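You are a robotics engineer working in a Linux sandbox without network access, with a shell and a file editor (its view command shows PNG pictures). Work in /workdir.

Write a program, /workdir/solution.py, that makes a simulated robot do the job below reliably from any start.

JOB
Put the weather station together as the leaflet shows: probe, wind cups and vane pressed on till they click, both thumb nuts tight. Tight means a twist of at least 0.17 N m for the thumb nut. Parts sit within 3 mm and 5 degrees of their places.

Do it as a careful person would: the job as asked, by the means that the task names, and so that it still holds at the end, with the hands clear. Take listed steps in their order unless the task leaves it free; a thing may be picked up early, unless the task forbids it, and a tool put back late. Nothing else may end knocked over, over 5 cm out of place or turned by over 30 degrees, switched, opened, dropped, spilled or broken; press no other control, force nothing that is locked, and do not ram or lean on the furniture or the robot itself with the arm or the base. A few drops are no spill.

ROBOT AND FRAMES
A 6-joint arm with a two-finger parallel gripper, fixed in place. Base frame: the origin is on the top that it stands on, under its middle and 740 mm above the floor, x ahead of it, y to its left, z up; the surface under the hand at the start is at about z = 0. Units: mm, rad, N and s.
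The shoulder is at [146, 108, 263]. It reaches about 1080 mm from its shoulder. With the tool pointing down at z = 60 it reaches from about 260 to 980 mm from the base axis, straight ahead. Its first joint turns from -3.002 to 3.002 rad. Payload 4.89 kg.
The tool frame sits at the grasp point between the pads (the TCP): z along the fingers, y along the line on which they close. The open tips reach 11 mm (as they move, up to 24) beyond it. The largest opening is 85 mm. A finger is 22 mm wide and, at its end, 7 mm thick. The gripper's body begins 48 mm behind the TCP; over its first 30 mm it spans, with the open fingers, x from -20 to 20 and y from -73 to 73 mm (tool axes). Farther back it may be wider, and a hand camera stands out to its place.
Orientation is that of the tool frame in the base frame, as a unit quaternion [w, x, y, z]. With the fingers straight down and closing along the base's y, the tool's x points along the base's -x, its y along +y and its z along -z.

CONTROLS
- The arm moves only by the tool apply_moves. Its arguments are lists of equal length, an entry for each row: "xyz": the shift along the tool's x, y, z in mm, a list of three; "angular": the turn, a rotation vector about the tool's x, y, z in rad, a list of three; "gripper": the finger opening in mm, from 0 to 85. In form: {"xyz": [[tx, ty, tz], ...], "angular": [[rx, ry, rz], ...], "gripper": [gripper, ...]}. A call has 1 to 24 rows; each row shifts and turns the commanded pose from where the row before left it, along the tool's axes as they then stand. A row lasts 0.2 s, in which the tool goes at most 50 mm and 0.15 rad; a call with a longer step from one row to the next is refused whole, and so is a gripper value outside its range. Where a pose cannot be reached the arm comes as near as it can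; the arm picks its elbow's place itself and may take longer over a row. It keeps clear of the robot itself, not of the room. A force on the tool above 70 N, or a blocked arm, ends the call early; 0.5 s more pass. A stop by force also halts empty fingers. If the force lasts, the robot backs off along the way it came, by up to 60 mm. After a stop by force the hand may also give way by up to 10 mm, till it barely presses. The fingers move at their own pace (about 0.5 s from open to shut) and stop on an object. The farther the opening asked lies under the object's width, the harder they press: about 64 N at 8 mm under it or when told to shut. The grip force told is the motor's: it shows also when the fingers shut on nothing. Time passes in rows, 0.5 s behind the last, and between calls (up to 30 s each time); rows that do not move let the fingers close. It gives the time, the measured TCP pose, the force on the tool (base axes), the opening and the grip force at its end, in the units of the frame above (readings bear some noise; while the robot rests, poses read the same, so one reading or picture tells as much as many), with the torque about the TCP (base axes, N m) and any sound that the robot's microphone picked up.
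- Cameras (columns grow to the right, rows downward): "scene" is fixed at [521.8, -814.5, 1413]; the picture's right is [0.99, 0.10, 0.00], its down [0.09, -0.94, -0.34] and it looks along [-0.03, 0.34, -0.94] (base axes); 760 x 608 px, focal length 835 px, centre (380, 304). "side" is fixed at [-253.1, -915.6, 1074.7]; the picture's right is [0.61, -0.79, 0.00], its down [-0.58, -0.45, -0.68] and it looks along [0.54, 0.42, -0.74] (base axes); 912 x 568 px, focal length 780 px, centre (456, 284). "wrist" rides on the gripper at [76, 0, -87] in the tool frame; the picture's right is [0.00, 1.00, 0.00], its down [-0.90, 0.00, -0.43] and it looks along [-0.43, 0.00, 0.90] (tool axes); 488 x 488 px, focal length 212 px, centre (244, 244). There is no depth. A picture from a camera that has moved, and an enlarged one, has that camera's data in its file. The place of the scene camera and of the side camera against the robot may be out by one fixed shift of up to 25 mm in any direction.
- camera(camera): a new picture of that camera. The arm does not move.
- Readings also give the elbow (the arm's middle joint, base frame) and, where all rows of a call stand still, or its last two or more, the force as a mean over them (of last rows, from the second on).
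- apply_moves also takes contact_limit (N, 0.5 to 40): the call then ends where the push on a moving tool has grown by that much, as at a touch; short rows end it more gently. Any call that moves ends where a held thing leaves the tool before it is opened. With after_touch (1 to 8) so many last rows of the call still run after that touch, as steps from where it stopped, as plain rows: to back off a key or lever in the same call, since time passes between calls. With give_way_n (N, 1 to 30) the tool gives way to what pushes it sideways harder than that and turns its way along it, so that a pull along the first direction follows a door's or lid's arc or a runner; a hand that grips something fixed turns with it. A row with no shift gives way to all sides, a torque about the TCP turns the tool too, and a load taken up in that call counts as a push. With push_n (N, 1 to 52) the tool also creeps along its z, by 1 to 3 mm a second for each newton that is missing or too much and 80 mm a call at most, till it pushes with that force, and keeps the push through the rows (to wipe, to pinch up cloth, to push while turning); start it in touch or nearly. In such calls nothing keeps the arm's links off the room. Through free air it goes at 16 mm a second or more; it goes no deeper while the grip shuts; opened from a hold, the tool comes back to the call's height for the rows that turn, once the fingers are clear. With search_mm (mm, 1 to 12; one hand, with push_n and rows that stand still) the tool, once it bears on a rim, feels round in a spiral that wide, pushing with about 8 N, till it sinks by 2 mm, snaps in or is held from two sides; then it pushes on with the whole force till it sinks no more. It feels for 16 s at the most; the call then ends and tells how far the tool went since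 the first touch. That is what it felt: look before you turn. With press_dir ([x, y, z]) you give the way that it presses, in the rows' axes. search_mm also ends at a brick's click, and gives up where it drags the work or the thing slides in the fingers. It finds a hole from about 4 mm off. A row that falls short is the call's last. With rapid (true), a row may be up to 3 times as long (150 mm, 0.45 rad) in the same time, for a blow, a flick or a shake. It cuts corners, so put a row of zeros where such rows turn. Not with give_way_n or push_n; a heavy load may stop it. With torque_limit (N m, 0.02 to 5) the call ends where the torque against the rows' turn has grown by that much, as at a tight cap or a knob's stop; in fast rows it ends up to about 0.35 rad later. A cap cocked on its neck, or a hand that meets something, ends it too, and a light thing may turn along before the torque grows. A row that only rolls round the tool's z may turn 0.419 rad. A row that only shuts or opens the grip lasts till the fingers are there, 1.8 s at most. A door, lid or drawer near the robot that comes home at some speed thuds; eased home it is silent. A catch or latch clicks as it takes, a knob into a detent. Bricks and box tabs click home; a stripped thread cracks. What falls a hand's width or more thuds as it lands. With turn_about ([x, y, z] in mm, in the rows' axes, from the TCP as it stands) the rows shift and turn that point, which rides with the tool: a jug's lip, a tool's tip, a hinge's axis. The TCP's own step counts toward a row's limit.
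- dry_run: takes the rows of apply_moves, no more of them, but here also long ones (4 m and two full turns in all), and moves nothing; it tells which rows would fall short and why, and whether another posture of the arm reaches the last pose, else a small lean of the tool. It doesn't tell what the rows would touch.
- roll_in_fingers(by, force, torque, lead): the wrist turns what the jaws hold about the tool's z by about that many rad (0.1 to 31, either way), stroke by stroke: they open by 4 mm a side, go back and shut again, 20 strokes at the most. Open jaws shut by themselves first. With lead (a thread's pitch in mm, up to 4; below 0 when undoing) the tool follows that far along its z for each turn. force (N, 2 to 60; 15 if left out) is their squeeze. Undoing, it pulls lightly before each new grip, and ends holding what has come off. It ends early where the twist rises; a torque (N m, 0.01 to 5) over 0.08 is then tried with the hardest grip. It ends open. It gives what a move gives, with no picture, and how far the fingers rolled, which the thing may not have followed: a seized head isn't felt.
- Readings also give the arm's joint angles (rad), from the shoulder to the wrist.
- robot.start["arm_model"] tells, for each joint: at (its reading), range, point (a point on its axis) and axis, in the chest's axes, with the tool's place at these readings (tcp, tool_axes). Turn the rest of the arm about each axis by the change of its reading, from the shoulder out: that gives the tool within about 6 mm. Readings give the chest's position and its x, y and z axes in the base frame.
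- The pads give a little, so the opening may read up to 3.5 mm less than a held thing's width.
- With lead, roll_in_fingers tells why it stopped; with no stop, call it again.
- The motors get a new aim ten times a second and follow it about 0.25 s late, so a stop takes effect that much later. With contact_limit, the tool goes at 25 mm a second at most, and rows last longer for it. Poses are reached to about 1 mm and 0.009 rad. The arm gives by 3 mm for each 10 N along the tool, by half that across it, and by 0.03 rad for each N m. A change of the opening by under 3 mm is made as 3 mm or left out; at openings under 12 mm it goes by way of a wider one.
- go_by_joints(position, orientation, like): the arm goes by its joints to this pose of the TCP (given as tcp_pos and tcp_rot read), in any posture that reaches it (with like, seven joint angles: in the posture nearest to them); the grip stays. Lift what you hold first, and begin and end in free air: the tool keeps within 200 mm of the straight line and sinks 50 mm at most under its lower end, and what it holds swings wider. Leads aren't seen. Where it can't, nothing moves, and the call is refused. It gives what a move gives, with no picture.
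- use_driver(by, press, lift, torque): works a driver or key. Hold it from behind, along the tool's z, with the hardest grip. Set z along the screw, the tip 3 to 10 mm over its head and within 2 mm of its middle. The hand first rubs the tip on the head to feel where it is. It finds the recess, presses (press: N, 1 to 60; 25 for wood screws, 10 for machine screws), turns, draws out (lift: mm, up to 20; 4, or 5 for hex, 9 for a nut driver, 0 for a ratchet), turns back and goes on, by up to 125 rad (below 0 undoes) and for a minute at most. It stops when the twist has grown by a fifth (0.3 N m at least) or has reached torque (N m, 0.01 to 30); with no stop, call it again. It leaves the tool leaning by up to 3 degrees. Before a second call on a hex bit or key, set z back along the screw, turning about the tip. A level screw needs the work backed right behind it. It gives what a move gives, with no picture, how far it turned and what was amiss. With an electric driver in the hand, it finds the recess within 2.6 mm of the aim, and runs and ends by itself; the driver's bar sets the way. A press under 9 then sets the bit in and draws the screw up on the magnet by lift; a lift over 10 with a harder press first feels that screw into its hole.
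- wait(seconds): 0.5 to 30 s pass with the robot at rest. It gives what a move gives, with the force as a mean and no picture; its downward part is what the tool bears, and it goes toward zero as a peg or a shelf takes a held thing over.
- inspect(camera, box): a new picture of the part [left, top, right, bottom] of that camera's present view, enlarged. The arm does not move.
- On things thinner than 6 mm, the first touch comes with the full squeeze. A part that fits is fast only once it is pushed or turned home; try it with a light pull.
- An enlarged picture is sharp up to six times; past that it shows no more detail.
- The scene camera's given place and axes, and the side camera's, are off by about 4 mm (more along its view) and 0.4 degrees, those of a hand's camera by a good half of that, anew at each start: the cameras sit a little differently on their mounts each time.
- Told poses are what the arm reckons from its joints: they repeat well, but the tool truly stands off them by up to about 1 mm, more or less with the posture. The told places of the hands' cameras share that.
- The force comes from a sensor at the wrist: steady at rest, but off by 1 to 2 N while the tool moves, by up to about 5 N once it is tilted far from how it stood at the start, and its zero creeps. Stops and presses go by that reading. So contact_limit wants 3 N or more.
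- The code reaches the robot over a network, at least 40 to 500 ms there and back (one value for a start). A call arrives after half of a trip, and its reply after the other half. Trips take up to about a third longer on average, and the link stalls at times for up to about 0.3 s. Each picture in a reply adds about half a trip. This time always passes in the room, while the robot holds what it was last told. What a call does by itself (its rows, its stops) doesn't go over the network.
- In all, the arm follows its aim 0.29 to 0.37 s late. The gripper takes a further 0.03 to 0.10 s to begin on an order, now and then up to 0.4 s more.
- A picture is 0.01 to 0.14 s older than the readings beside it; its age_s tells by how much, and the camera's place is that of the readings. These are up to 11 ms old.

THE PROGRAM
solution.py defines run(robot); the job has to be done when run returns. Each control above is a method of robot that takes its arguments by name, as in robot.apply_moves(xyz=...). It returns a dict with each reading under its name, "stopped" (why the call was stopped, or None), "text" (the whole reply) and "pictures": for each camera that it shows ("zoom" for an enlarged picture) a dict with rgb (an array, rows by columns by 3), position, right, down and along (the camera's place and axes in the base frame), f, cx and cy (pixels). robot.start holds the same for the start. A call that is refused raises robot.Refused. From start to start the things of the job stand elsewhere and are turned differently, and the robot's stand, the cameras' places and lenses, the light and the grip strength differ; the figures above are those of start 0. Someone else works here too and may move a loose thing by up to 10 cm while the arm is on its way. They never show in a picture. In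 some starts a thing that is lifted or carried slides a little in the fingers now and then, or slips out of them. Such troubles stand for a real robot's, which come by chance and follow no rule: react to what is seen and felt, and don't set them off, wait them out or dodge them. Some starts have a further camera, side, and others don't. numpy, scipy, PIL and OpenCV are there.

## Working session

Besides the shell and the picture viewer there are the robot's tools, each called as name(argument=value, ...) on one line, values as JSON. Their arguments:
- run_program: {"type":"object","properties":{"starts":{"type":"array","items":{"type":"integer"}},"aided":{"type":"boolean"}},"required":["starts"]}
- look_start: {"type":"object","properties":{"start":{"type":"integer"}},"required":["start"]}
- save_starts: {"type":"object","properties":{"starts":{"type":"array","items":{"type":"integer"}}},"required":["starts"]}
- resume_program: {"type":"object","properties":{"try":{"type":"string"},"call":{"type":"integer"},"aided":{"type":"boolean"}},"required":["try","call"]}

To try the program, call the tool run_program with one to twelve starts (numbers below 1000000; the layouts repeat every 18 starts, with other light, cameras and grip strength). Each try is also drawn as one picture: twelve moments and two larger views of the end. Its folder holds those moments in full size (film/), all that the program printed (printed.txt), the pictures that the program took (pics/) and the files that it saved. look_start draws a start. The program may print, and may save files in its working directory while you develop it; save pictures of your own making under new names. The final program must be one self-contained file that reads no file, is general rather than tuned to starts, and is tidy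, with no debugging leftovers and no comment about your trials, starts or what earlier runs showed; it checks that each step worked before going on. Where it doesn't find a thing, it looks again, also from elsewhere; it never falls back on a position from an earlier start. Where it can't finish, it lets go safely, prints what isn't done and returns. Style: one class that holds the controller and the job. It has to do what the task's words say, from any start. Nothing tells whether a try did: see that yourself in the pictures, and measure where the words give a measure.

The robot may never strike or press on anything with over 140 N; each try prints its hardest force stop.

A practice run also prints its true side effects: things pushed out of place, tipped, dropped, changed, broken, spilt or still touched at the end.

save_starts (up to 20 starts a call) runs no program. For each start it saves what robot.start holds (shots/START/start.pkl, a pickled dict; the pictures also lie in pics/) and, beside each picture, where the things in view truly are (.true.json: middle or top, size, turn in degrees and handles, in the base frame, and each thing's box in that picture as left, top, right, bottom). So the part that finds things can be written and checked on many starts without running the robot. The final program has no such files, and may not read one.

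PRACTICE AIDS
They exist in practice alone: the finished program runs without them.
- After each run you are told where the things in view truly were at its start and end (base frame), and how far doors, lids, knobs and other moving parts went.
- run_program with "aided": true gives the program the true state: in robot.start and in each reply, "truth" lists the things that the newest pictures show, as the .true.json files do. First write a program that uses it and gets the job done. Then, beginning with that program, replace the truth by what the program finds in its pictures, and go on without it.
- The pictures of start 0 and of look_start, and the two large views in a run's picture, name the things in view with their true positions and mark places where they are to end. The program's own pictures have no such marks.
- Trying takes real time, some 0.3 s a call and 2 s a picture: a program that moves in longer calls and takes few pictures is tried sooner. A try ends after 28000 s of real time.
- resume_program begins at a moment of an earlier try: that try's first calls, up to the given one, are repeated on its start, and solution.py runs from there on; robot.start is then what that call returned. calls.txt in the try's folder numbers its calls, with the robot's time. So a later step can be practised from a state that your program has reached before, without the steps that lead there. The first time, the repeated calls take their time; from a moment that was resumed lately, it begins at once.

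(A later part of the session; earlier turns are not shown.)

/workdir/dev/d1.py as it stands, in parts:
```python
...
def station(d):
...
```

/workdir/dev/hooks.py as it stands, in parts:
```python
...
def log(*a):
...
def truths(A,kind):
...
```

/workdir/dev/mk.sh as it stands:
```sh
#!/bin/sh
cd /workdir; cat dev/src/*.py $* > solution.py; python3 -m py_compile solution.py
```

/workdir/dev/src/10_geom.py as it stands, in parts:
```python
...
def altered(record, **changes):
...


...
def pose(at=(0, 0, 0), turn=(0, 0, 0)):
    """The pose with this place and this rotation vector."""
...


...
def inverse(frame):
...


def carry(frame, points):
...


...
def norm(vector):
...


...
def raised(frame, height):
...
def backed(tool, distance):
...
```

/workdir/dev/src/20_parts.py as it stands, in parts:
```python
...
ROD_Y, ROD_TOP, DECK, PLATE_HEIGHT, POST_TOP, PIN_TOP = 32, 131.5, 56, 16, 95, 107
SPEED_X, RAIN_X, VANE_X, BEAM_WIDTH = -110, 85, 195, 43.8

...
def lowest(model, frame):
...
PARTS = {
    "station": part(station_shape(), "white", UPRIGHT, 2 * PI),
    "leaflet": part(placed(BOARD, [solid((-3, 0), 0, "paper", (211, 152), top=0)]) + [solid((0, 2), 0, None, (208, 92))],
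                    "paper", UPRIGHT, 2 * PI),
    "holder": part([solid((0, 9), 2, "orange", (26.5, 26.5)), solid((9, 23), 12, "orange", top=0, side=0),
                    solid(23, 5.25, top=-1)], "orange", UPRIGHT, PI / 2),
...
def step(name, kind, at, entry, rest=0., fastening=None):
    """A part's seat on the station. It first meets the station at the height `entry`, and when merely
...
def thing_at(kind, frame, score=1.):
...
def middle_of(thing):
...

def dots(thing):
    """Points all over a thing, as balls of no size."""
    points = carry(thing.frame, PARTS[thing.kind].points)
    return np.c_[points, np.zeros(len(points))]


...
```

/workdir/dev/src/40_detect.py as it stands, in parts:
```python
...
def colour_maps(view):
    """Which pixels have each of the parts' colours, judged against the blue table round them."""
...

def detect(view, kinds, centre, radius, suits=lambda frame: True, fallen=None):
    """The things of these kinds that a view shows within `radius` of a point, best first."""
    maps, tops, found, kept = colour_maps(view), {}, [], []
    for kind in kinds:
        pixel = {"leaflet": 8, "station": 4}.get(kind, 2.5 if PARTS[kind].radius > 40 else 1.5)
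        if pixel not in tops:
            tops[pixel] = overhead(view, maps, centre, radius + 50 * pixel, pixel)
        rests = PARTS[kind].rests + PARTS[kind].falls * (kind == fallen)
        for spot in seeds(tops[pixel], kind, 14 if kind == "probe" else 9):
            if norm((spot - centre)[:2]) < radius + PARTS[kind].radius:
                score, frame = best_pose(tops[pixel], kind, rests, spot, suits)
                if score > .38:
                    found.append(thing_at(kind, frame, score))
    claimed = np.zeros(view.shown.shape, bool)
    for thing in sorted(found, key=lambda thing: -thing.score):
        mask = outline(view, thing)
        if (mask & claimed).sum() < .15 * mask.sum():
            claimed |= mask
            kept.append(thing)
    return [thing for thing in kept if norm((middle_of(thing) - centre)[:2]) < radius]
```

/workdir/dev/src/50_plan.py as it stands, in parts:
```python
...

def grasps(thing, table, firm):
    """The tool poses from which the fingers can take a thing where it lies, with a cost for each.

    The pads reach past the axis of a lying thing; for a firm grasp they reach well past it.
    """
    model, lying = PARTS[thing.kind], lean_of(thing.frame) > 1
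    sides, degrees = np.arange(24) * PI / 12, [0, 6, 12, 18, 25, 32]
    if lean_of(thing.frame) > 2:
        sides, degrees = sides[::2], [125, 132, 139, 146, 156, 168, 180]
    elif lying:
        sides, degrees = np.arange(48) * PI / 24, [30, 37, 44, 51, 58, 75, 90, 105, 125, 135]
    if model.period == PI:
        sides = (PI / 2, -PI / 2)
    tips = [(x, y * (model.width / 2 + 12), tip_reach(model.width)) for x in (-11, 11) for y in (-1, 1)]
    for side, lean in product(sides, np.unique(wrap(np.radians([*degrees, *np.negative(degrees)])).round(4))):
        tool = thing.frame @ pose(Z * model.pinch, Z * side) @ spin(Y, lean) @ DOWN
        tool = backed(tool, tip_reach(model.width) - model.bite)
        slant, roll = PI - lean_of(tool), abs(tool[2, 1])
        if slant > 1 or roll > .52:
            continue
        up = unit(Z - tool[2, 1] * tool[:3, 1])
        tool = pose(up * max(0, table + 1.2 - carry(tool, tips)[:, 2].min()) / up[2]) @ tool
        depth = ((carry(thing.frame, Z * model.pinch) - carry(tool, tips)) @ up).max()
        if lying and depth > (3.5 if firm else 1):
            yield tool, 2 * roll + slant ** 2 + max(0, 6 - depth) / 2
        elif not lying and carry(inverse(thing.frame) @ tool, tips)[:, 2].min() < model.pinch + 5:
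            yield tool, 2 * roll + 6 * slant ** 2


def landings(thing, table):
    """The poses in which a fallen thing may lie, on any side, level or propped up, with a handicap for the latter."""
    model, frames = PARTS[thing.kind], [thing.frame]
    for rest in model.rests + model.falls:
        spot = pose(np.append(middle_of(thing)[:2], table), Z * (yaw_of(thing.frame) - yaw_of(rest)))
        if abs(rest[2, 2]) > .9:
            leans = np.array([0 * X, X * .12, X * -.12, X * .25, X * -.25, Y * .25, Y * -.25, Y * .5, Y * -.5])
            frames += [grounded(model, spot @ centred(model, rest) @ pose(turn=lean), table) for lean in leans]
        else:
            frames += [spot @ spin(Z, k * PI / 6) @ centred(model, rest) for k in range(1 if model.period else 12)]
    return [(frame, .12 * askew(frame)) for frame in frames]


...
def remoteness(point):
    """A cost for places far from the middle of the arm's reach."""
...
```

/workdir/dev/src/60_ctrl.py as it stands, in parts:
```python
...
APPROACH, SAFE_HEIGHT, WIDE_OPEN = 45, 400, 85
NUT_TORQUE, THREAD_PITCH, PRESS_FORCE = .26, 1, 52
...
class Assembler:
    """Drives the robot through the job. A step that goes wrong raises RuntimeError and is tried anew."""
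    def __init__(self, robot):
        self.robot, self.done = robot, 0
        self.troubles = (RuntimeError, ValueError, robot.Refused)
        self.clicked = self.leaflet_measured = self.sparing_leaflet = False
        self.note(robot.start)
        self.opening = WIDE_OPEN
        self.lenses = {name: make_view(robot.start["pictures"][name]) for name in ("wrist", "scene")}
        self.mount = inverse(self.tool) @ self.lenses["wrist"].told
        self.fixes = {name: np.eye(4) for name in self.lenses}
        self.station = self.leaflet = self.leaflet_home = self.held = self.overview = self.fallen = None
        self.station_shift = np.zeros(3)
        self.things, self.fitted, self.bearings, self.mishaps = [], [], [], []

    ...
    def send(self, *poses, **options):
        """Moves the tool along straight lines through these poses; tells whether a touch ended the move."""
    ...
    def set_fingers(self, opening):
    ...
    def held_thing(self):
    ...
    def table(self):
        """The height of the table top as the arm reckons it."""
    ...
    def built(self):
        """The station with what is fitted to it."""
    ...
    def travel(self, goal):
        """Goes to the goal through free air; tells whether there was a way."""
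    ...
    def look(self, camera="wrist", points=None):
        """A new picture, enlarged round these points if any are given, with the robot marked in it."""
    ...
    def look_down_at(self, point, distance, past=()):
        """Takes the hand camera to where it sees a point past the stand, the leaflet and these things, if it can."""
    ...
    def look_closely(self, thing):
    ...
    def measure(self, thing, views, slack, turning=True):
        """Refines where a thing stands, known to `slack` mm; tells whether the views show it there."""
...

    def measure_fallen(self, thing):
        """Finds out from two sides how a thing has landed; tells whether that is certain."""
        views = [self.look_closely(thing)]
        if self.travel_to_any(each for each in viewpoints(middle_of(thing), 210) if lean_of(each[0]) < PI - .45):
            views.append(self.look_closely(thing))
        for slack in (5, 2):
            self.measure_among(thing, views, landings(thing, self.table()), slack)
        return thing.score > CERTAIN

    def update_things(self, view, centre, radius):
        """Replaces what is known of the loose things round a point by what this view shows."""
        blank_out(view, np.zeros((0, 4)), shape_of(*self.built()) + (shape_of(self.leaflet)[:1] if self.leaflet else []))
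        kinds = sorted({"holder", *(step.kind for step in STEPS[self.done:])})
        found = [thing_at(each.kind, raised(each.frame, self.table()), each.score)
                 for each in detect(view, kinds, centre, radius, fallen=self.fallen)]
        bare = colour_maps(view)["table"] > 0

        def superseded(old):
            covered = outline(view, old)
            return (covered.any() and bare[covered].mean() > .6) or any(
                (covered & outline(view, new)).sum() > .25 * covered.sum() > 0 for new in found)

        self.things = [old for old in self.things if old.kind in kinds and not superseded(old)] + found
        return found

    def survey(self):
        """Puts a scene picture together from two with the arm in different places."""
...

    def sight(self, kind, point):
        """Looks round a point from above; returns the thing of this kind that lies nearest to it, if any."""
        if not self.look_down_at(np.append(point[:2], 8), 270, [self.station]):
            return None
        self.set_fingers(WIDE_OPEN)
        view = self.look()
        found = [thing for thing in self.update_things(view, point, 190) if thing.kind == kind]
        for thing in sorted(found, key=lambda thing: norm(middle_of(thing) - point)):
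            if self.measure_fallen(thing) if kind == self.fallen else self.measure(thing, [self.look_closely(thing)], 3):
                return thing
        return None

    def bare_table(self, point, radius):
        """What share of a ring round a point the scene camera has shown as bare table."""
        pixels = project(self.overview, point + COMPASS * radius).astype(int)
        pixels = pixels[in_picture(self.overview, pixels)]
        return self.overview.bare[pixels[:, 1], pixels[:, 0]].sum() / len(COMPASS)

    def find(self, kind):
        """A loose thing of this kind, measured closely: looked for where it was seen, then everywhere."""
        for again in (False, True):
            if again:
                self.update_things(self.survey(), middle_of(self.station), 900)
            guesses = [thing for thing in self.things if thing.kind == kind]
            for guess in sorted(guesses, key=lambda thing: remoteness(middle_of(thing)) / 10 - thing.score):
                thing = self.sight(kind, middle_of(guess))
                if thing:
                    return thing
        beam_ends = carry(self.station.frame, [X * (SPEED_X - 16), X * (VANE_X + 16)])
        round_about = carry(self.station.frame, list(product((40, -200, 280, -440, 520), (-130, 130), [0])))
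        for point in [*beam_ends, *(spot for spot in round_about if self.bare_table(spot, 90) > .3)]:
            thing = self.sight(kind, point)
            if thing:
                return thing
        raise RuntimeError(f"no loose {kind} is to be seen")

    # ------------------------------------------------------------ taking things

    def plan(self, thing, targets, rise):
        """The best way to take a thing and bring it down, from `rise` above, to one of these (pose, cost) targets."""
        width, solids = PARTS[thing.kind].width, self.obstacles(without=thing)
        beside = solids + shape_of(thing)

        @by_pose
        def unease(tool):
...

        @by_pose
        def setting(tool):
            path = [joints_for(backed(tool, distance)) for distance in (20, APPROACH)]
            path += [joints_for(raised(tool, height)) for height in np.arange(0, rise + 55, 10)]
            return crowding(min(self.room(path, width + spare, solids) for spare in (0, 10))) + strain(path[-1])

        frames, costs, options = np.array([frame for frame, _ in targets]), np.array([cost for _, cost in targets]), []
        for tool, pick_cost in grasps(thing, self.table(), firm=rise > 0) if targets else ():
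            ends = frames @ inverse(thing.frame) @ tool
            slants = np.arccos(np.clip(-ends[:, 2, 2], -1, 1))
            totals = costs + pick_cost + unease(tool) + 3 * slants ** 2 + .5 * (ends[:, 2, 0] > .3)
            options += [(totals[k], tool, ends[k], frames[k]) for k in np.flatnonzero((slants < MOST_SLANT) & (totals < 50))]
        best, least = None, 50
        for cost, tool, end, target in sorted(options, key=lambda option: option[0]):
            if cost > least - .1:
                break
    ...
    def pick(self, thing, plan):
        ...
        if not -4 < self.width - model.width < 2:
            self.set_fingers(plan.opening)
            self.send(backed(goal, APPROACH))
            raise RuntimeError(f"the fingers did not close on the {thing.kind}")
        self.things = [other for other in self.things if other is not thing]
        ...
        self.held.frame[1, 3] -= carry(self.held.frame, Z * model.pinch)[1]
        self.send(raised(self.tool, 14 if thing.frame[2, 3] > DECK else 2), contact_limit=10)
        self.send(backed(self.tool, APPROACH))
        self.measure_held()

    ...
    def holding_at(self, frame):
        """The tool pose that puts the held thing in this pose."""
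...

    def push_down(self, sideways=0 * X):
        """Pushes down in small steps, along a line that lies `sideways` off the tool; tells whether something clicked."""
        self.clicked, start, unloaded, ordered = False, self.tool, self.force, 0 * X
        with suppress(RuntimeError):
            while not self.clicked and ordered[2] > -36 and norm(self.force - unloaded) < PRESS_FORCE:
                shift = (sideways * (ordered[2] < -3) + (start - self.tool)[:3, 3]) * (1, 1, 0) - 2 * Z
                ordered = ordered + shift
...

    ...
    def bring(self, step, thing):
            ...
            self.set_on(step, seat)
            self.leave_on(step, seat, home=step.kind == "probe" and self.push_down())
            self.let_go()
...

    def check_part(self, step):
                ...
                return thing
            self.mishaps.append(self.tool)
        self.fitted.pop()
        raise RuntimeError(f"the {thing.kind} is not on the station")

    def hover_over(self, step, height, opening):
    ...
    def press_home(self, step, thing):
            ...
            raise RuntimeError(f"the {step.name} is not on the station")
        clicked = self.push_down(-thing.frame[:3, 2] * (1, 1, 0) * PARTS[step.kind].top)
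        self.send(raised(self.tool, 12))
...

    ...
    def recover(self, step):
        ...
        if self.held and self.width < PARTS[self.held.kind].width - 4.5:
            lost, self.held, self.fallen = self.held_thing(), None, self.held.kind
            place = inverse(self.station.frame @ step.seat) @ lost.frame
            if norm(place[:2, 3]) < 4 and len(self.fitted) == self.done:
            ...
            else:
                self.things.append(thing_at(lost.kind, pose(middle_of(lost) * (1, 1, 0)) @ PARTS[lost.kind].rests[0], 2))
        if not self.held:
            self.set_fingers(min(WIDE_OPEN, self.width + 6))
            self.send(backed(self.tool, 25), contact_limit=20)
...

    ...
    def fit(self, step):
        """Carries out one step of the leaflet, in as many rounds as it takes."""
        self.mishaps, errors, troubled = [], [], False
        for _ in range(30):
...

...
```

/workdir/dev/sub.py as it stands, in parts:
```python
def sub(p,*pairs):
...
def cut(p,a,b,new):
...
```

View /workdir/dev/view/a.png

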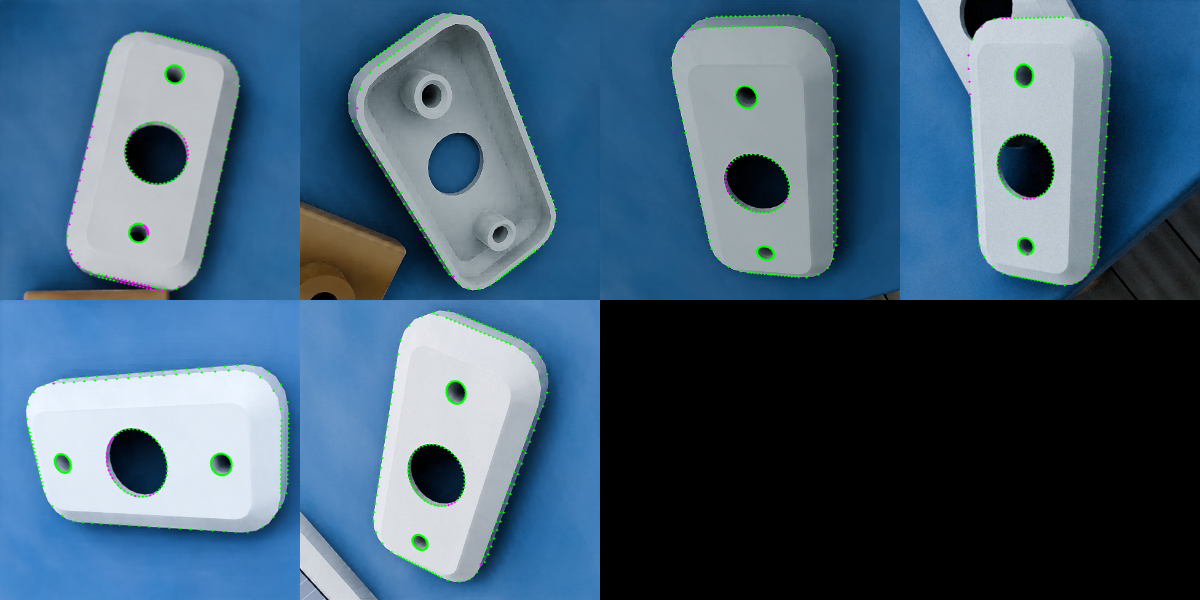

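```bash
cd /workdir; dev/mk.sh dev/hooks.py dev/e6.py
```

```text
(no output)
```

run_program(starts=[158,159,160,161,162,171,175,166], aided=true)

```text
start 158: the program ran to its end; ended at 700 s after 409 calls; force stops 0; side effects: none; picture: runs/043_start158/film.png
truly, at the start (base frame, mm): weather station base middle [315.0, 490.0, 66.0], turned 91.0 degrees; louver plate middle [442.0, 395.0, 8.0], turned -51.0 degrees; louver plate middle [395.0, 224.0, 8.0], turned 179.0 degrees; louver plate middle [165.0, 444.0, 8.0], turned -14.0 degrees; solar lid middle [414.0, 96.0, 9.0], turned -86.0 degrees; rain funnel middle [460.0, 633.0, 30.0], turned -161.0 degrees; temperature probe middle [317.0, 210.0, 8.0], turned 51.0 degrees; thumb nut middle [420.0, 528.0, 7.0], turned 119.0 degrees; thumb nut middle [475.0, 482.0, 7.0], turned -91.0 degrees; wind cup wheel middle [322.0, 828.0, 25.0], turned -174.0 degrees; wind vane middle [168.0, 911.0, 14.0], turned 141.0 degrees
truly, at the end (base frame, mm): weather station base middle [314.0, 490.0, 66.0], turned 91.0 degrees; louver plate middle [315.0, 448.0, 64.0], turned -89.0 degrees; louver plate middle [315.0, 448.0, 80.0], turned 91.0 degrees; louver plate middle [316.0, 448.0, 96.0], turned -89.0 degrees; solar lid middle [316.0, 448.0, 113.0], turned -89.0 degrees; rain funnel middle [314.0, 533.0, 94.0], turned 170.0 degrees; temperature probe middle [315.0, 448.0, 80.0], turned -92.0 degrees; thumb nut middle [347.0, 448.0, 133.0], turned 120.0 degrees; thumb nut middle [283.0, 447.0, 133.0], turned -120.0 degrees; wind cup wheel middle [306.0, 331.0, 120.0], turned -149.0 degrees; wind vane middle [311.0, 643.0, 120.0], turned 91.0 degrees; weather station leaflet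 middle [-29.0, 362.0, 133.0], turned 86.0 degrees
The weather station is assembled.

start 159: the program ran to its end; ended at 675 s after 439 calls; force stops 0; side effects: none; picture: runs/043_start159/film.png
truly, at the start (base frame, mm): weather station base middle [297.0, -462.0, 66.0], turned 90.0 degrees; louver plate middle [260.0, -844.0, 8.0], turned 82.0 degrees; louver plate middle [413.0, -599.0, 8.0], turned 12.0 degrees; louver plate middle [410.0, -772.0, 8.0], turned 41.0 degrees; solar lid middle [250.0, -927.0, 9.0], turned -91.0 degrees; rain funnel middle [155.0, -401.0, 30.0], turned -151.0 degrees; temperature probe middle [490.0, -591.0, 8.0], turned 9.0 degrees; thumb nut middle [163.0, -521.0, 7.0], turned -50.0 degrees; thumb nut middle [438.0, -446.0, 7.0], turned -12.0 degrees; wind cup wheel middle [449.0, -290.0, 25.0], turned -8.0 degrees; wind vane middle [363.0, -71.0, 14.0], turned 141.0 degrees; probe holder middle [260.0, -750.0, 12.0], turned 90.0 degrees; weather station leaflet middle [-9.0, -518.0, 133.0], turned 91.0 degrees
truly, at the end (base frame, mm): weather station base middle [297.0, -462.0, 66.0], turned 90.0 degrees; louver plate middle [297.0, -505.0, 96.0], turned 90.0 degrees; louver plate middle [298.0, -504.0, 64.0], turned 91.0 degrees; louver plate middle [297.0, -504.0, 80.0], turned 91.0 degrees; solar lid middle [297.0, -504.0, 113.0], turned 91.0 degrees; rain funnel middle [297.0, -420.0, 94.0], turned 179.0 degrees; temperature probe middle [297.0, -503.0, 80.0], turned 91.0 degrees; thumb nut middle [265.0, -504.0, 133.0], turned -48.0 degrees; thumb nut middle [329.0, -504.0, 133.0], turned -42.0 degrees; wind cup wheel middle [310.0, -621.0, 120.0], turned -30.0 degrees; wind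 vane middle [296.0, -309.0, 120.0], turned 91.0 degrees; weather station leaflet middle [-9.0, -518.0, 133.0], turned 91.0 degrees
louver plate 2: the plate is no longer where it was
The weather station is assembled.

start 160: the program ran to its end; ended at 642 s after 422 calls; force stops 1, the hardest at 70 N; side effects: none; picture: runs/043_start160/film.png
truly, at the start (base frame, mm): weather station base middle [497.0, 143.0, 66.0], turned 45.0 degrees; louver plate middle [281.0, 117.0, 8.0], turned 108.0 degrees; louver plate middle [419.0, -115.0, 8.0], turned -168.0 degrees; louver plate middle [264.0, -135.0, 8.0], turned 63.0 degrees; solar lid middle [225.0, -300.0, 9.0], turned 125.0 degrees; rain funnel middle [656.0, 372.0, 30.0], turned -129.0 degrees; temperature probe middle [424.0, 249.0, 8.0], turned 168.0 degrees; thumb nut middle [510.0, 323.0, 7.0], turned -4.0 degrees; thumb nut middle [508.0, 34.0, 7.0], turned -75.0 degrees; wind cup wheel middle [762.0, 296.0, 25.0], turned 157.0 degrees; wind vane middle [817.0, 483.0, 14.0], turned -33.0 degrees; probe holder middle [290.0, -7.0, 12.0], turned 45.0 degrees
truly, at the end (base frame, mm): weather station base middle [496.0, 144.0, 66.0], turned 45.0 degrees; louver plate middle [466.0, 114.0, 80.0], turned 45.0 degrees; louver plate middle [466.0, 114.0, 64.0], turned -135.0 degrees; louver plate middle [466.0, 114.0, 96.0], turned 45.0 degrees; solar lid middle [466.0, 114.0, 113.0], turned -135.0 degrees; rain funnel middle [527.0, 174.0, 94.0], turned -84.0 degrees; temperature probe middle [466.0, 114.0, 80.0], turned 66.0 degrees; thumb nut middle [489.0, 91.0, 133.0], turned -77.0 degrees; thumb nut middle [443.0, 136.0, 133.0], turned -92.0 degrees; wind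 cup wheel middle [375.0, 40.0, 120.0], turned 165.0 degrees; wind vane middle [604.0, 251.0, 120.0], turned 44.0 degrees
The weather station is assembled.

start 161: the program ran to its end; ended at 632 s after 412 calls; force stops 0; side effects: none; picture: runs/043_start161/film.png
truly, at the start (base frame, mm): weather station base middle [578.0, 155.0, 66.0], turned 50.0 degrees; louver plate middle [279.0, -91.0, 8.0], turned -52.0 degrees; louver plate middle [538.0, -57.0, 8.0], turned 119.0 degrees; louver plate middle [437.0, -167.0, 8.0], turned 147.0 degrees; solar lid middle [220.0, -235.0, 9.0], turned 141.0 degrees; rain funnel middle [789.0, 201.0, 30.0], turned 60.0 degrees; temperature probe middle [356.0, 73.0, 8.0], turned 115.0 degrees; thumb nut middle [453.0, 291.0, 7.0], turned 10.0 degrees; thumb nut middle [663.0, 96.0, 7.0], turned 41.0 degrees; wind cup wheel middle [870.0, 533.0, 25.0], turned -33.0 degrees; wind vane middle [811.0, 393.0, 14.0], turned 145.0 degrees; probe holder middle [361.0, -7.0, 12.0], turned 45.0 degrees
truly, at the end (base frame, mm): weather station base middle [578.0, 155.0, 66.0], turned 50.0 degrees; louver plate middle [550.0, 123.0, 96.0], turned 50.0 degrees; louver plate middle [551.0, 122.0, 64.0], turned 50.0 degrees; louver plate middle [550.0, 123.0, 80.0], turned -130.0 degrees; solar lid middle [551.0, 123.0, 113.0], turned -130.0 degrees; rain funnel middle [605.0, 188.0, 94.0], turned 110.0 degrees; temperature probe middle [550.0, 123.0, 80.0], turned -133.0 degrees; thumb nut middle [575.0, 102.0, 133.0], turned -61.0 degrees; thumb nut middle [526.0, 143.0, 133.0], turned -31.0 degrees; wind cup wheel middle [466.0, 41.0, 120.0], turned 170.0 degrees; wind vane middle [676.0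, 272.0, 120.0], turned 49.0 degrees; weather station leaflet middle [347.0, 410.0, 133.0], turned 50.0 degrees
The weather station is assembled.

start 162: the program ran to its end; ended at 660 s after 391 calls; force stops 0; side effects: none; picture: runs/043_start162/film.png
truly, at the start (base frame, mm): weather station base middle [503.0, -250.0, 66.0], turned 0.0 degrees; louver plate middle [368.0, -141.0, 8.0], turned 107.0 degrees; louver plate middle [238.0, -333.0, 8.0], turned 13.0 degrees; louver plate middle [126.0, -351.0, 8.0], turned 126.0 degrees; solar lid middle [338.0, -370.0, 9.0], turned 165.0 degrees; rain funnel middle [812.0, -251.0, 30.0], turned 124.0 degrees; temperature probe middle [96.0, -292.0, 8.0], turned -34.0 degrees; thumb nut middle [481.0, -134.0, 7.0], turned -12.0 degrees; thumb nut middle [575.0, -434.0, 7.0], turned -162.0 degrees; wind cup wheel middle [756.0, -392.0, 25.0], turned 178.0 degrees; wind vane middle [908.0, -117.0, 14.0], turned 15.0 degrees; probe holder middle [250.0, -210.0, 12.0], turned 0.0 degrees
truly, at the end (base frame, mm): weather station base middle [502.0, -250.0, 66.0], turned 0.0 degrees; louver plate middle [460.0, -250.0, 96.0], turned 0.0 degrees; louver plate middle [460.0, -250.0, 80.0], turned 0.0 degrees; louver plate middle [460.0, -250.0, 64.0], turned -180.0 degrees; solar lid middle [460.0, -249.0, 113.0], turned 180.0 degrees; rain funnel middle [545.0, -249.0, 94.0], turned 159.0 degrees; temperature probe middle [460.0, -250.0, 80.0], turned -179.0 degrees; thumb nut middle [460.0, -218.0, 133.0], turned -2.0 degrees; thumb nut middle [460.0, -282.0, 133.0], turned -161.0 degrees; wind cup wheel middle [343.0, -262.0, 120.0], turned -119.0 degrees; wind vane middle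 [655.0, -249.0, 120.0], turned -1.0 degrees; weather station leaflet middle [553.0, 37.0, 133.0], turned -7.0 degrees
The weather station is assembled.

start 171: the program ran to its end; ended at 839 s after 503 calls; force stops 0; side effects: none; picture: runs/043_start171/film.png
truly, at the start (base frame, mm): weather station base middle [511.0, 78.0, 66.0], turned 44.0 degrees; louver plate middle [196.0, -58.0, 8.0], turned 39.0 degrees; louver plate middle [483.0, -115.0, 8.0], turned -15.0 degrees; louver plate middle [178.0, -402.0, 8.0], turned 76.0 degrees; solar lid middle [220.0, -268.0, 9.0], turned 56.0 degrees; rain funnel middle [520.0, 279.0, 30.0], turned -23.0 degrees; temperature probe middle [391.0, -43.0, 8.0], turned -148.0 degrees; thumb nut middle [283.0, -222.0, 7.0], turned -144.0 degrees; thumb nut middle [367.0, 120.0, 7.0], turned -51.0 degrees; wind cup wheel middle [887.0, 329.0, 25.0], turned 22.0 degrees; wind vane middle [756.0, 412.0, 14.0], turned 12.0 degrees; weather station leaflet middle [276.0, 298.0, 133.0], turned 56.0 degrees
truly, at the end (base frame, mm): weather station base middle [535.0, 104.0, 66.0], turned 44.0 degrees; louver plate middle [505.0, 74.0, 96.0], turned 43.0 degrees; louver plate middle [505.0, 74.0, 64.0], turned 43.0 degrees; louver plate middle [505.0, 75.0, 80.0], turned 44.0 degrees; solar lid middle [505.0, 74.0, 113.0], turned 44.0 degrees; rain funnel middle [566.0, 133.0, 94.0], turned -70.0 degrees; temperature probe middle [505.0, 74.0, 80.0], turned -169.0 degrees; thumb nut middle [483.0, 98.0, 133.0], turned -100.0 degrees; thumb nut middle [527.0, 51.0, 133.0], turned -97.0 degrees; wind cup wheel middle [428.0, -15.0, 120.0], turned -76.0 degrees; wind vane middle [646.0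, 209.0, 120.0], turned 44.0 degrees; weather station leaflet middle [274.0, 303.0, 133.0], turned 55.0 degrees
probe: the probe is no longer where it was
solar lid: stopped in row 10: the held thing left the tool; the commanded pose is now the measured one
The weather station is assembled.

start 175: the program ran to its end; ended at 724 s after 441 calls; force stops 0; side effects: none; picture: runs/043_start175/film.png
truly, at the start (base frame, mm): weather station base middle [567.0, 143.0, 66.0], turned 45.0 degrees; louver plate middle [273.0, -95.0, 8.0], turned 66.0 degrees; louver plate middle [629.0, 22.0, 8.0], turned 31.0 degrees; louver plate middle [417.0, -153.0, 8.0], turned -29.0 degrees; solar lid middle [250.0, -235.0, 9.0], turned 167.0 degrees; rain funnel middle [665.0, 482.0, 30.0], turned -124.0 degrees; temperature probe middle [417.0, -18.0, 8.0], turned -149.0 degrees; thumb nut middle [431.0, 235.0, 7.0], turned 9.0 degrees; thumb nut middle [741.0, 118.0, 7.0], turned -131.0 degrees; wind cup wheel middle [786.0, 326.0, 25.0], turned 56.0 degrees; wind vane middle [933.0, 414.0, 14.0], turned -169.0 degrees; weather station leaflet middle [305.0, 339.0, 133.0], turned 45.0 degrees; probe holder middle [361.0, -7.0, 12.0], turned 45.0 degrees
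truly, at the end (base frame, mm): weather station base middle [567.0, 143.0, 66.0], turned 45.0 degrees; louver plate middle [537.0, 113.0, 96.0], turned 45.0 degrees; louver plate middle [538.0, 113.0, 64.0], turned -135.0 degrees; louver plate middle [538.0, 112.0, 80.0], turned 45.0 degrees; solar lid middle [538.0, 113.0, 113.0], turned -135.0 degrees; rain funnel middle [598.0, 173.0, 94.0], turned 161.0 degrees; temperature probe middle [537.0, 113.0, 80.0], turned -110.0 degrees; thumb nut middle [515.0, 136.0, 133.0], turned 24.0 degrees; thumb nut middle [560.0, 90.0, 133.0], turned -178.0 degrees; wind cup wheel middle [469.0, 45.0, 120.0], turned 45.0 degrees; wind vane middle [675.0, 251.0, 120.0], turned 45.0 degrees; weather station leaflet middle [305.0, 339.0, 133.0], turned 45.0 degrees
thumb nut 2: stopped in row 2: the held thing left the tool; the commanded pose is now the measured one
The weather station is assembled.

start 166: the program ran to its end; ended at 629 s after 384 calls; force stops 0; side effects: none; picture: runs/043_start166/film.png
truly, at the start (base frame, mm): weather station base middle [482.0, 88.0, 66.0], turned 46.0 degrees; louver plate middle [243.0, -151.0, 8.0], turned 62.0 degrees; louver plate middle [460.0, -122.0, 8.0], turned 172.0 degrees; louver plate middle [343.0, -274.0, 8.0], turned 45.0 degrees; solar lid middle [194.0, -318.0, 9.0], turned 58.0 degrees; rain funnel middle [660.0, 256.0, 30.0], turned 121.0 degrees; temperature probe middle [375.0, -234.0, 8.0], turned 33.0 degrees; thumb nut middle [798.0, 140.0, 7.0], turned -83.0 degrees; thumb nut middle [661.0, 122.0, 7.0], turned -137.0 degrees; wind cup wheel middle [856.0, 282.0, 25.0], turned 61.0 degrees; wind vane middle [677.0, 448.0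, 14.0], turned 71.0 degrees; weather station leaflet middle [281.0, 309.0, 133.0], turned 45.0 degrees
truly, at the end (base frame, mm): weather station base middle [482.0, 88.0, 66.0], turned 46.0 degrees; louver plate middle [453.0, 57.0, 96.0], turned 46.0 degrees; louver plate middle [453.0, 57.0, 64.0], turned -134.0 degrees; louver plate middle [453.0, 58.0, 80.0], turned 47.0 degrees; solar lid middle [452.0, 57.0, 113.0], turned 46.0 degrees; rain funnel middle [512.0, 119.0, 94.0], turned 166.0 degrees; temperature probe middle [452.0, 58.0, 80.0], turned 47.0 degrees; thumb nut middle [429.0, 80.0, 133.0], turned -66.0 degrees; thumb nut middle [476.0, 35.0, 133.0], turned -180.0 degrees; wind cup wheel middle [386.0, -12.0, 120.0], turned 46.0 degrees; wind vane middle [587.0, 198.0, 120.0], turned 46.0 degrees; weather station leaflet middle [280.0, 311.0, 133.0], turned 45.0 degrees
The weather station is assembled.
```

```bash
cd /workdir; python3 dev/sm.py 43 | sed -E 's/( h\.[0-9]+){18}/ MULTI/g' | grep -E "^==|^vane|RECOVER|TRUTH" | cut -c1-520; grep -n "force on the tool\|70 N" runs/043_start160/log.txt | cut -c1-250; grep -h TRUTH runs/04[13]*/log.txt | tr '\n' ' '; grep -B8 -A3 "force" runs/043_start160/log.txt | cut -c1-200 | tail -30
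```

```text
== 043_start158
vane#330: .63 .62 h.73 L7 PUT_DOWN .66 .81 h.83 L42 | .93 h.78 h.19 H [-0. 0.2 1.8] .74 seen [194.9 -0.6 96.6] -0.2 fast False PRESS_HOME top 0.93 SNAP .75 seen [194.9 -0.4 95. ] -0.2 t117 .89 leaflet [-40.8 360.7] 86.3 .89 leaflet [-25.3 360.2] 86.3 TRUTH []
== 043_start159
2#97: .91 .02 [the plate is no longer where it was') tcp [ 259. -843. 68.] F [ 0.5 -0] RECOVER .72 .98 .98 h.85 L0 | .80 h.77 h.36 H [-0.1 0.4 0.2] .99 seen [0.4 0.2 72. ] 0.4 t61
vane#359: .83 .87 h.88 L54 | .85 h.79 h.26 H [0.1 0.5 1.4] .80 seen [194.7 0.2 96.6] -119.6 fast False .64 h.72 L12 | .77 h.75 h.18 H [-0.2 -0.4 0.6] .77 seen [195.1 -0. 96.6] 0.4 fast False PRESS_HOME top 0.73 SNAP .78 seen [194.9 -0.1 95. ] 0.4 t111 TRUTH 
== 043_start160
vane#378: .65 .71 h.73 L39 | .61 h.71 h.12 H [-0.1 -0.6 1.2] .71 seen [195.1 0.6 96.6] -0.9 fast False PRESS_HOME top 1.12 SNAP .68 seen [194.8 0. 95. ] -1.0 t74 TRUTH []
== 043_start161
vane#337: .79 .82 h.81 L7 | .69 h.82 h.25 H [-0.2 -0.4 0.9] .79 seen [195. 0.1 96.6] 149.0 fast False .73 h.74 L0 | .62 h.65 h.24 H [0. -0.4 1.2] .74 seen [194.9 -0. 96.6] -0.5 fast False PRESS_HOME top 0.73 SNAP .75 seen [195. -0.1 95. ] -0.5 t126 TRUTH []
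== 043_start162
vane#315: .83 .75 h.71 L24 | .88 h.67 h.48 H [0.1 -0.6 1.5] .65 seen [194.9 -0.2 96.6] 119.4 fast False .67 h.65 L0 | .69 h.66 h.17 H [0.4 -0.2 1. ] .79 seen [195.2 0.2 96.6] -0.8 fast False PRESS_HOME top 0.76 SNAP .78 seen [195. 0.1 95. ] -0.8 t128 TRUTH []
== 043_start166
vane#326: .64 .87 h.80 L47 | .75 h.69 h.28 H [0.3 0.4 2. ] .62 seen [195.4 0.5 96.6] -0.4 fast False PRESS_HOME top 0.76 SNAP .67 seen [195.6 0.6 95. ] -0.4 t82 .87 leaflet [308.3 338.1] 44.6 .96 leaflet [280.6 309.9] 44.6 TRUTH 
== 043_start171
probe#37: SURVEY .91 MAKE_WAY DRAG UNCOVER CALIBRATE cal.75 .94 .01 [the probe is no longer where it was') tcp [413. -84. 52.] F [-3.9 0. -] RECOVER .79 .90 .97 h.93 L0 PUT_DOWN .93 .93 h.94 L53 | .87 h.95 h.37 H [-0.7 0.1 6.8] SNAP f26 among 0.81 lean 0.4 seen [0.1 -0.4 57. ] 90.0 lean 0.4 [0] t194
lid#244: 1 .94 h.90 L0 | [stopped in row 10: the held thing left the tool; the commanded pose is] RECOVER .69 f55 among 0.99 lean 0.0 f57 among 0.99 lean 0.0 .94 h.86 L6 | .94 h.81 h.49 H [0.4 -0.5 0.4] 1 seen [0.6 0. 104. ] 0.1 t76
vane#442: .87 .85 MULTI h.12 L54 | .72 h.76 h.38 H [0.5 0.1 0.7] .84 seen [195.2 0.1 96.6] -0.0 fast False PRESS_HOME top 0.82 SNAP .78 seen [194.9 -0.3 95. ] 0.0 t75 .94 leaflet [312.6 356.1] 55.2 .83 leaflet [274.5 301.4] 55.1 TRUTH []
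== 043_start175
2#237: .80 .94 [stopped in row 2: the held thing left the tool; the commanded pose is ] RECOVER .66 f59 among 0.66 lean 0.0 f61 among 0.65 lean 0.0 .95 h.99 L0 | .66 h.92 h.45 H [0.4 -0.3 -0.2] .89 seen [-0.2 32. 125.7] -30.0 t77
vane#368: .74 .75 h.70 L17 PUT_DOWN .86 .82 h.77 L54 | .75 h.82 h.14 H [-0.1 0.4 1.2] .82 seen [194.6 0.1 96.6] -0.2 fast False PRESS_HOME top 0.85 SNAP .79 seen [194.6 0.2 95. ] -0.2 t110 TRUTH []
41:  #89 t168.8 apply_moves {} z[480.1, 130.8, 81.5] F[-1.3, 2.0, 2.7] T[0.33, 0.07, -0.26] w14.3 stop=stopped in row 2: the force on the tool passed its limit at 70 N (the readings are from after the stop) {'stops so far': '1, the hardest at 70 N'}
48:  #102 t191.2 apply_moves {'contact_limit': 3} z[467.1, 112.9, 129.7] F[1.1, 0.0, 0.3] T[0.01, 0.16, 0.03] w0.0 stop=stopped in row 1: TOUCH {'stops so far': '1, the hardest at 70 N'}
50:  #106 t195.6 apply_moves {} z[464.5, 110.6, 127.1] F[0.5, 1.0, 12.9] T[0.01, 0.03, 0.02] w0.0 stop=None {'heard': 'snap', 'stops so far': '1, the hardest at 70 N'}
70:  #136 t241.5 apply_moves {'contact_limit': 7} z[465.3, 114.2, 78.9] F[0.5, -0.5, 0.7] T[0.04, 0.14, -0.01] w53.9 stop=stopped in row 2: TOUCH {'stops so far': '1, the hardest at 70 N'}
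90:  #165 t282.9 apply_moves {'contact_limit': 7} z[468.1, 111.1, 95.7] F[0.8, -0.7, 0.3] T[0.05, 0.01, 0.03] w53.9 stop=stopped in row 2: TOUCH {'stops so far': '1, the hardest at 70 N'}
110:  #196 t328.1 apply_moves {'contact_limit': 7} z[468.0, 111.3, 112.5] F[1.1, -1.0, -0.1] T[0.13, 0.14, 0.01] w53.9 stop=stopped in row 2: TOUCH {'stops so far': '1, the hardest at 70 N'}
130:  #222 t370.0 apply_moves {'contact_limit': 7} z[466.1, 113.2, 126.1] F[0.8, -0.4, -0.2] T[0.06, 0.09, 0.01] w53.9 stop=stopped in row 1: TOUCH {'stops so far': '1, the hardest at 70 N'}
150:  #251 t407.2 apply_moves {'contact_limit': 7} z[489.3, 89.9, 156.3] F[-1.7, 0.3, -0.6] T[0.03, 0.62, 0.03] w24.1 stop=stopped in row 1: TOUCH {'stops so far': '1, the hardest at 70 N'}
155:  #263 t421.4 apply_moves {'contact_limit': 7} z[489.7, 90.1, 156.4] F[-0.8, -1.3, -1.3] T[0.01, 0.14, -0.01] w24.1 stop=stopped in row 1: TOUCH {'stops so far': '1, the hardest at 70 N'}
158:  #273 t432.6 apply_moves {'contact_limit': 7} z[489.3, 89.5, 152.6] F[0.4, 0.5, 0.9] T[-0.04, 0.05, 0.01] w24.1 stop=stopped in row 1: TOUCH {'stops so far': '1, the hardest at 70 N'}
178:  #304 t470.9 apply_moves {'contact_limit': 7} z[445.8, 134.5, 153.9] F[1.7, -0.8, -0.1] T[0.09, 0.19, 0.04] w24.5 stop=stopped in row 1: TOUCH {'stops so far': '1, the hardest at 70 N'}
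198:  #328 t503.6 apply_moves {'contact_limit': 7} z[527.2, 174.0, 116.0] F[0.4, -0.7, -0.2] T[0.02, -0.03, 0.02] w59.1 stop=stopped in row 1: TOUCH {'stops so far': '1, the hardest at 70 N'}
218:  #359 t548.1 apply_moves {'contact_limit': 7} z[390.4, 37.1, 149.7] F[0.7, -1.1, 0.6] T[0.15, 0.1, -0.03] w21.3 stop=stopped in row 1: TOUCH {'stops so far': '1, the hardest at 70 N'}
225:  #368 t560.6 apply_moves {'contact_limit': 3} z[388.5, 36.7, 170.5] F[0.0, -0.3, 2.2] T[0.02, 0.03, 0.01] w0.0 stop=stopped in row 1: TOUCH {'stops so far': '1, the hardest at 70 N'}
227:  #373 t566.0 apply_moves {} z[388.3, 36.5, 169.1] F[-6.9, 1.1, 27.3] T[0.17, 0.23, 0.02] w0.0 stop=None {'heard': 'snap', 'stops so far': '1, the hardest at 70 N'}
252:  #410 t629.6 apply_moves {'contact_limit': 3} z[604.3, 251.5, 170.9] F[0.3, -0.8, -0.3] T[0.09, 0.05, 0.02] w0.0 stop=stopped in row 1: TOUCH {'stops so far': '1, the hardest at 70 N'}
254:  #415 t635.0 apply_moves {} z[604.3, 251.3, 169.7] F[-0.6, -2.3, 19.2] T[0.05, 0.14, 0.03] w0.0 stop=None {'heard': 'snap', 'stops so far': '1, the hardest at 70 N'}
TRUTH [] TRUTH [] TRUTH [] TRUTH [('probe', 1)] TRUTH [('probe', 1)] TRUTH [] TRUTH [('probe', 1)] TRUTH [] TRUTH [] TRUTH [('probe', 2)] TRUTH [] TRUTH [] TRUTH [] TRUTH [('probe', 1)] TRUTH [] TRUTH []   width 14.3 lean 46.0
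>set_on probe  #66
>check_station probe  #66
  fit16 measure 0.57 [ 0.4  -0.26 -0.  ] [ 0. -0. -0.] 
  fit17 refit 0.92 [ 0.83 -0.75  0.36] [ 0.006  0.003 -0.012] 
  fit18 refit 0.40 [ 0. -0.  0.] [ 0. -0. -0.] 
  #74 t152.4 apply_moves {'contact_limit': 7} z[479.5, 129.1, 97.9] F[1.8, -1.0, 3.3] T[0.29, 0.02, -0.19] w14.3 stop=stopped in row 1: TOUCH {}
  height [ 0.1 -0.2  6.4]
  #89 t168.8 apply_moves {} z[480.1, 130.8, 81.5] F[-1.3, 2.0, 2.7] T[0.33, 0.07, -0.26] w14.3 stop=stopped in row 2: the force on the tool passed its limit at 70 N (the readings are from after the st
>check_part probe #91
  fit19 among 0.82 [0. 0. 0.] [] 
  among 0.82 lean 4.5
```

```bash
cd /workdir; cp -r dev/src dev/src_043; cat > /tmp/e.py <<'E'
exec(open('/workdir/dev/sub.py').read())
sub('40_detect.py',('''def detect(view, kinds, centre, radius, suits=lambda frame: True, fallen=None):
    """The things of these kinds that a view shows within `radius` of a point, best first."""
    maps, tops, found, kept = colour_maps(view), {}, [], []
''','''def detect(view, kinds, centre, radius, suits=lambda frame: True, fallen=None, floor=0):
    """The things of these kinds that a view shows within `radius` of a point, best first.

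    They stand at the height `floor`; above the table, any other colour counts as their ground.
    """
    maps, tops, found, kept = colour_maps(view), {}, [], []
    view = altered(view, frame=raised(view.frame, -floor))
    if floor > ALOFT:
        maps["table"] = maps["shown"] - maps[PARTS[fallen].colour]
'''),('''    return [thing for thing in kept if norm((middle_of(thing) - centre)[:2]) < radius]''','''    return [altered(thing, frame=raised(thing.frame, floor)) for thing in kept if norm((middle_of(thing) - centre)[:2]) < radius]'''))
sub('20_parts.py',('SPEED_X, RAIN_X, VANE_X, BEAM_WIDTH = -110, 85, 195, 43.8','SPEED_X, RAIN_X, VANE_X, BEAM_WIDTH, BEAM_TOP, ALOFT = -110, 85, 195, 43.8, 50, 40'),
('''def dots(thing):''','''def foot_of(thing):
    """The point under a thing's middle that is level with its lowest."""
    return np.append(middle_of(thing)[:2], lowest(PARTS[thing.kind], thing.frame))


def dots(thing):'''))
sub('50_plan.py',('def grasps(thing, table, firm):','def grasps(thing, floor, firm):'),('max(0, table + 1.2','max(0, floor + 1.2'),
('def landings(thing, table):','def landings(thing, floor):'),('middle_of(thing)[:2], table)','middle_of(thing)[:2], floor)'),('pose(turn=lean), table)','pose(turn=lean), floor)'))
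sub('60_ctrl.py',
('self.things, self.fitted, self.bearings, self.mishaps = [], [], [], []','self.things, self.fitted, self.bearings, self.mishaps, self.leads = [], [], [], [], []'),
('def measure_fallen(self, thing):','def measure_fallen(self, thing, floor):'),('landings(thing, self.table())','landings(thing, floor)'),
('''        found = [thing_at(each.kind, raised(each.frame, self.table()), each.score)
                 for each in detect(view, kinds, centre, radius, fallen=self.fallen)]
''','''        found = detect(view, kinds, centre, radius, fallen=self.fallen, floor=self.table())
'''),
('''        for tool, pick_cost in grasps(thing, self.table(), firm=rise > 0) if targets else ():''','''        floor = foot_of(thing)[2] + 1 if foot_of(thing)[2] > ALOFT else self.table()
        for tool, pick_cost in grasps(thing, floor, firm=rise > 0) if targets else ():'''),
('''        self.send(raised(self.tool, 14 if thing.frame[2, 3] > DECK else 2), contact_limit=10)''','''        floor = foot_of(thing)[2]
        self.send(raised(self.tool, ROD_TOP + 2 - floor if floor > ALOFT else 2), contact_limit=10)'''),
('''    def push_down(self, sideways=0 * X):
        """Pushes down in small steps, along a line that lies `sideways` off the tool; tells whether something clicked."""''','''    def push_down(self, step, sideways=0 * X):
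        """Pushes a part down in small steps, along a line `sideways` off the tool; tells whether it clicked."""'''),
('''            while not self.clicked and ordered[2] > -36 and norm(self.force - unloaded) < PRESS_FORCE:
''','''            while not (self.clicked or ordered[2] < -36 or norm(self.force - unloaded) > PRESS_FORCE
                       or (start - self.tool)[2, 3] > step.rest + 4):
'''),('and self.push_down())','and self.push_down(step))'),('self.push_down(-thing','self.push_down(step, -thing'),
('''            self.fitted.pop()
            self.fallen = step.kind
''','''            self.note_fall(self.built()[-1])
            self.fitted.pop()
'''),
('''            self.mishaps.append(self.tool)
        self.fitted.pop()
''','''            self.mishaps.append(self.tool)
        self.fitted.pop()
        self.note_fall(thing)
'''),
('''            self.note_fall(self.built()[-1])
            self.fitted.pop()
''','''            self.fitted.pop()
            self.note_fall(thing)
'''),
('''            lost, self.held, self.fallen = self.held_thing(), None, self.held.kind
''','''            lost, self.held = self.held_thing(), None
            self.note_fall(lost)
'''),
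('''            else:
                self.things.append(thing_at(lost.kind, pose(middle_of(lost) * (1, 1, 0)) @ PARTS[lost.kind].rests[0], 2))
''',''),
('self.mishaps, errors, troubled = [], [], False','self.mishaps, self.leads, errors, troubled = [], [], [], False'))
cut('60_ctrl.py','    def sight(self','    def bare_table','''    def sight(self, kind, point):
        """Looks round a point on the table or on the station; returns the nearest loose thing of this kind, if any."""
        aloft = point[2] > ALOFT
        floor = point[2] if aloft else self.table()
        if not self.look_down_at(np.append(point[:2], floor + 8), 270, [] if aloft else [self.station]):
            return None
        self.set_fingers(WIDE_OPEN)
        if aloft:
            self.things = [thing for thing in self.things if foot_of(thing)[2] < ALOFT]
            found = [thing for thing in detect(self.look(), [kind], point, 75, fallen=kind, floor=floor)
                     if all(norm(middle_of(thing) - middle_of(part)) > 8 for part in self.built()[1:])]
        else:
            found = [thing for thing in self.update_things(self.look(), point, 190) if thing.kind == kind]
        for thing in sorted(found, key=lambda thing: norm(middle_of(thing) - point)):
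            if aloft or kind == self.fallen:
                if self.measure_fallen(thing, floor):
                    self.things += [thing] * aloft
                    return thing
            elif self.measure(thing, [self.look_closely(thing)], 3):
                return thing
        return None

    def perches(self):
        """Points on the level parts of the station where a falling thing may come to lie."""
        stack = max([DECK] + [part.frame[2, 3] + (PLATE_HEIGHT + PARTS[part.kind].top) / 2
                              for part in self.fitted if part.kind in ("plate", "lid")])
        return list(carry(self.station.frame, [(0, 0, stack), (-60, 0, BEAM_TOP), (45, 0, BEAM_TOP), (150, 0, BEAM_TOP)]))

    def note_fall(self, thing):
        """Notes that a thing has fallen from this pose, and where to look for it first."""
        point, self.fallen = middle_of(thing), thing.kind
        self.leads = [perch for perch in self.perches() if norm((perch - point)[:2]) < 110 and perch[2] < point[2]]
        self.leads.append(point * (1, 1, 0))

''')
cut('60_ctrl.py','    def find(self, kind):','    # ------------------------------------------------------------ taking things','''    def places_for(self, kind):
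        """The points round which to look for a loose thing: where it fell, where it was seen, then everywhere."""
        while self.leads:
            yield self.leads.pop(0)
        for again in (False, True):
            if again:
                self.update_things(self.survey(), middle_of(self.station), 900)
            guesses = [thing for thing in self.things if thing.kind == kind]
            yield from map(foot_of, sorted(guesses, key=lambda thing: remoteness(middle_of(thing)) / 10 - thing.score))
        yield from carry(self.station.frame, [X * (SPEED_X - 16), X * (VANE_X + 16)])
        yield from self.perches() if kind == self.fallen else ()
        round_about = carry(self.station.frame, list(product((40, -200, 280, -440, 520), (-130, 130), [0])))
        yield from (spot for spot in round_about if self.bare_table(spot, 90) > .3)

    def find(self, kind):
        """A loose thing of this kind, measured closely."""
        for point in self.places_for(kind):
            if thing := self.sight(kind, point):
                return thing
        raise RuntimeError(f"no loose {kind} is to be seen")

''')
E
python3 /tmp/e.py; sed -i 's/\[thing\] \* aloft/[thing] if aloft else []/' dev/src/60_ctrl.py
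cat > dev/drop2.py <<'E'


# dev: sets the held thing loose a little above a chosen spot of the station, once for each listed step
SPOTS={0:(-55,0,66,0),1:(150,0,60,0),2:(-70,5,60,0),5:(0,-2,128,0),6:(150,0,56,0),7:(150,0,56,0)}
_set_on=Assembler.set_on; _D=set()
def set_on(self,step,seat):
    if self.done in SPOTS and self.done not in _D:
        _D.add(self.done); x,y,z,yaw=SPOTS[self.done]
        goal=self.holding_at(self.station.frame@pose((x,y,z+12))@pose(-seat[:3,3])@seat)
        if self.travel(goal) or self.travel(raised(goal,25)) or self.travel(raised(goal,60)):
            was=self.opening
            log('DROP',self.held.kind,'at',carry(inverse(self.station.frame),middle_of(self.held_thing())).round())
            self.set_fingers(min(85,PARTS[self.held.kind].width+14)); 
            log('DROP landed',[(carry(inverse(self.station.frame),c).round(),t) for c,y,t in (self.robot.camera(camera='wrist') and truths(self,self.held.kind))])
            self.send(backed(self.tool,40)); self.set_fingers(was)
            raise RuntimeError('DROPPED')
    return _set_on(self,step,seat)
Assembler.set_on=set_on
E
dev/mk.sh dev/hooks.py dev/drop2.py dev/e6.py
```

```text
(no output)
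```

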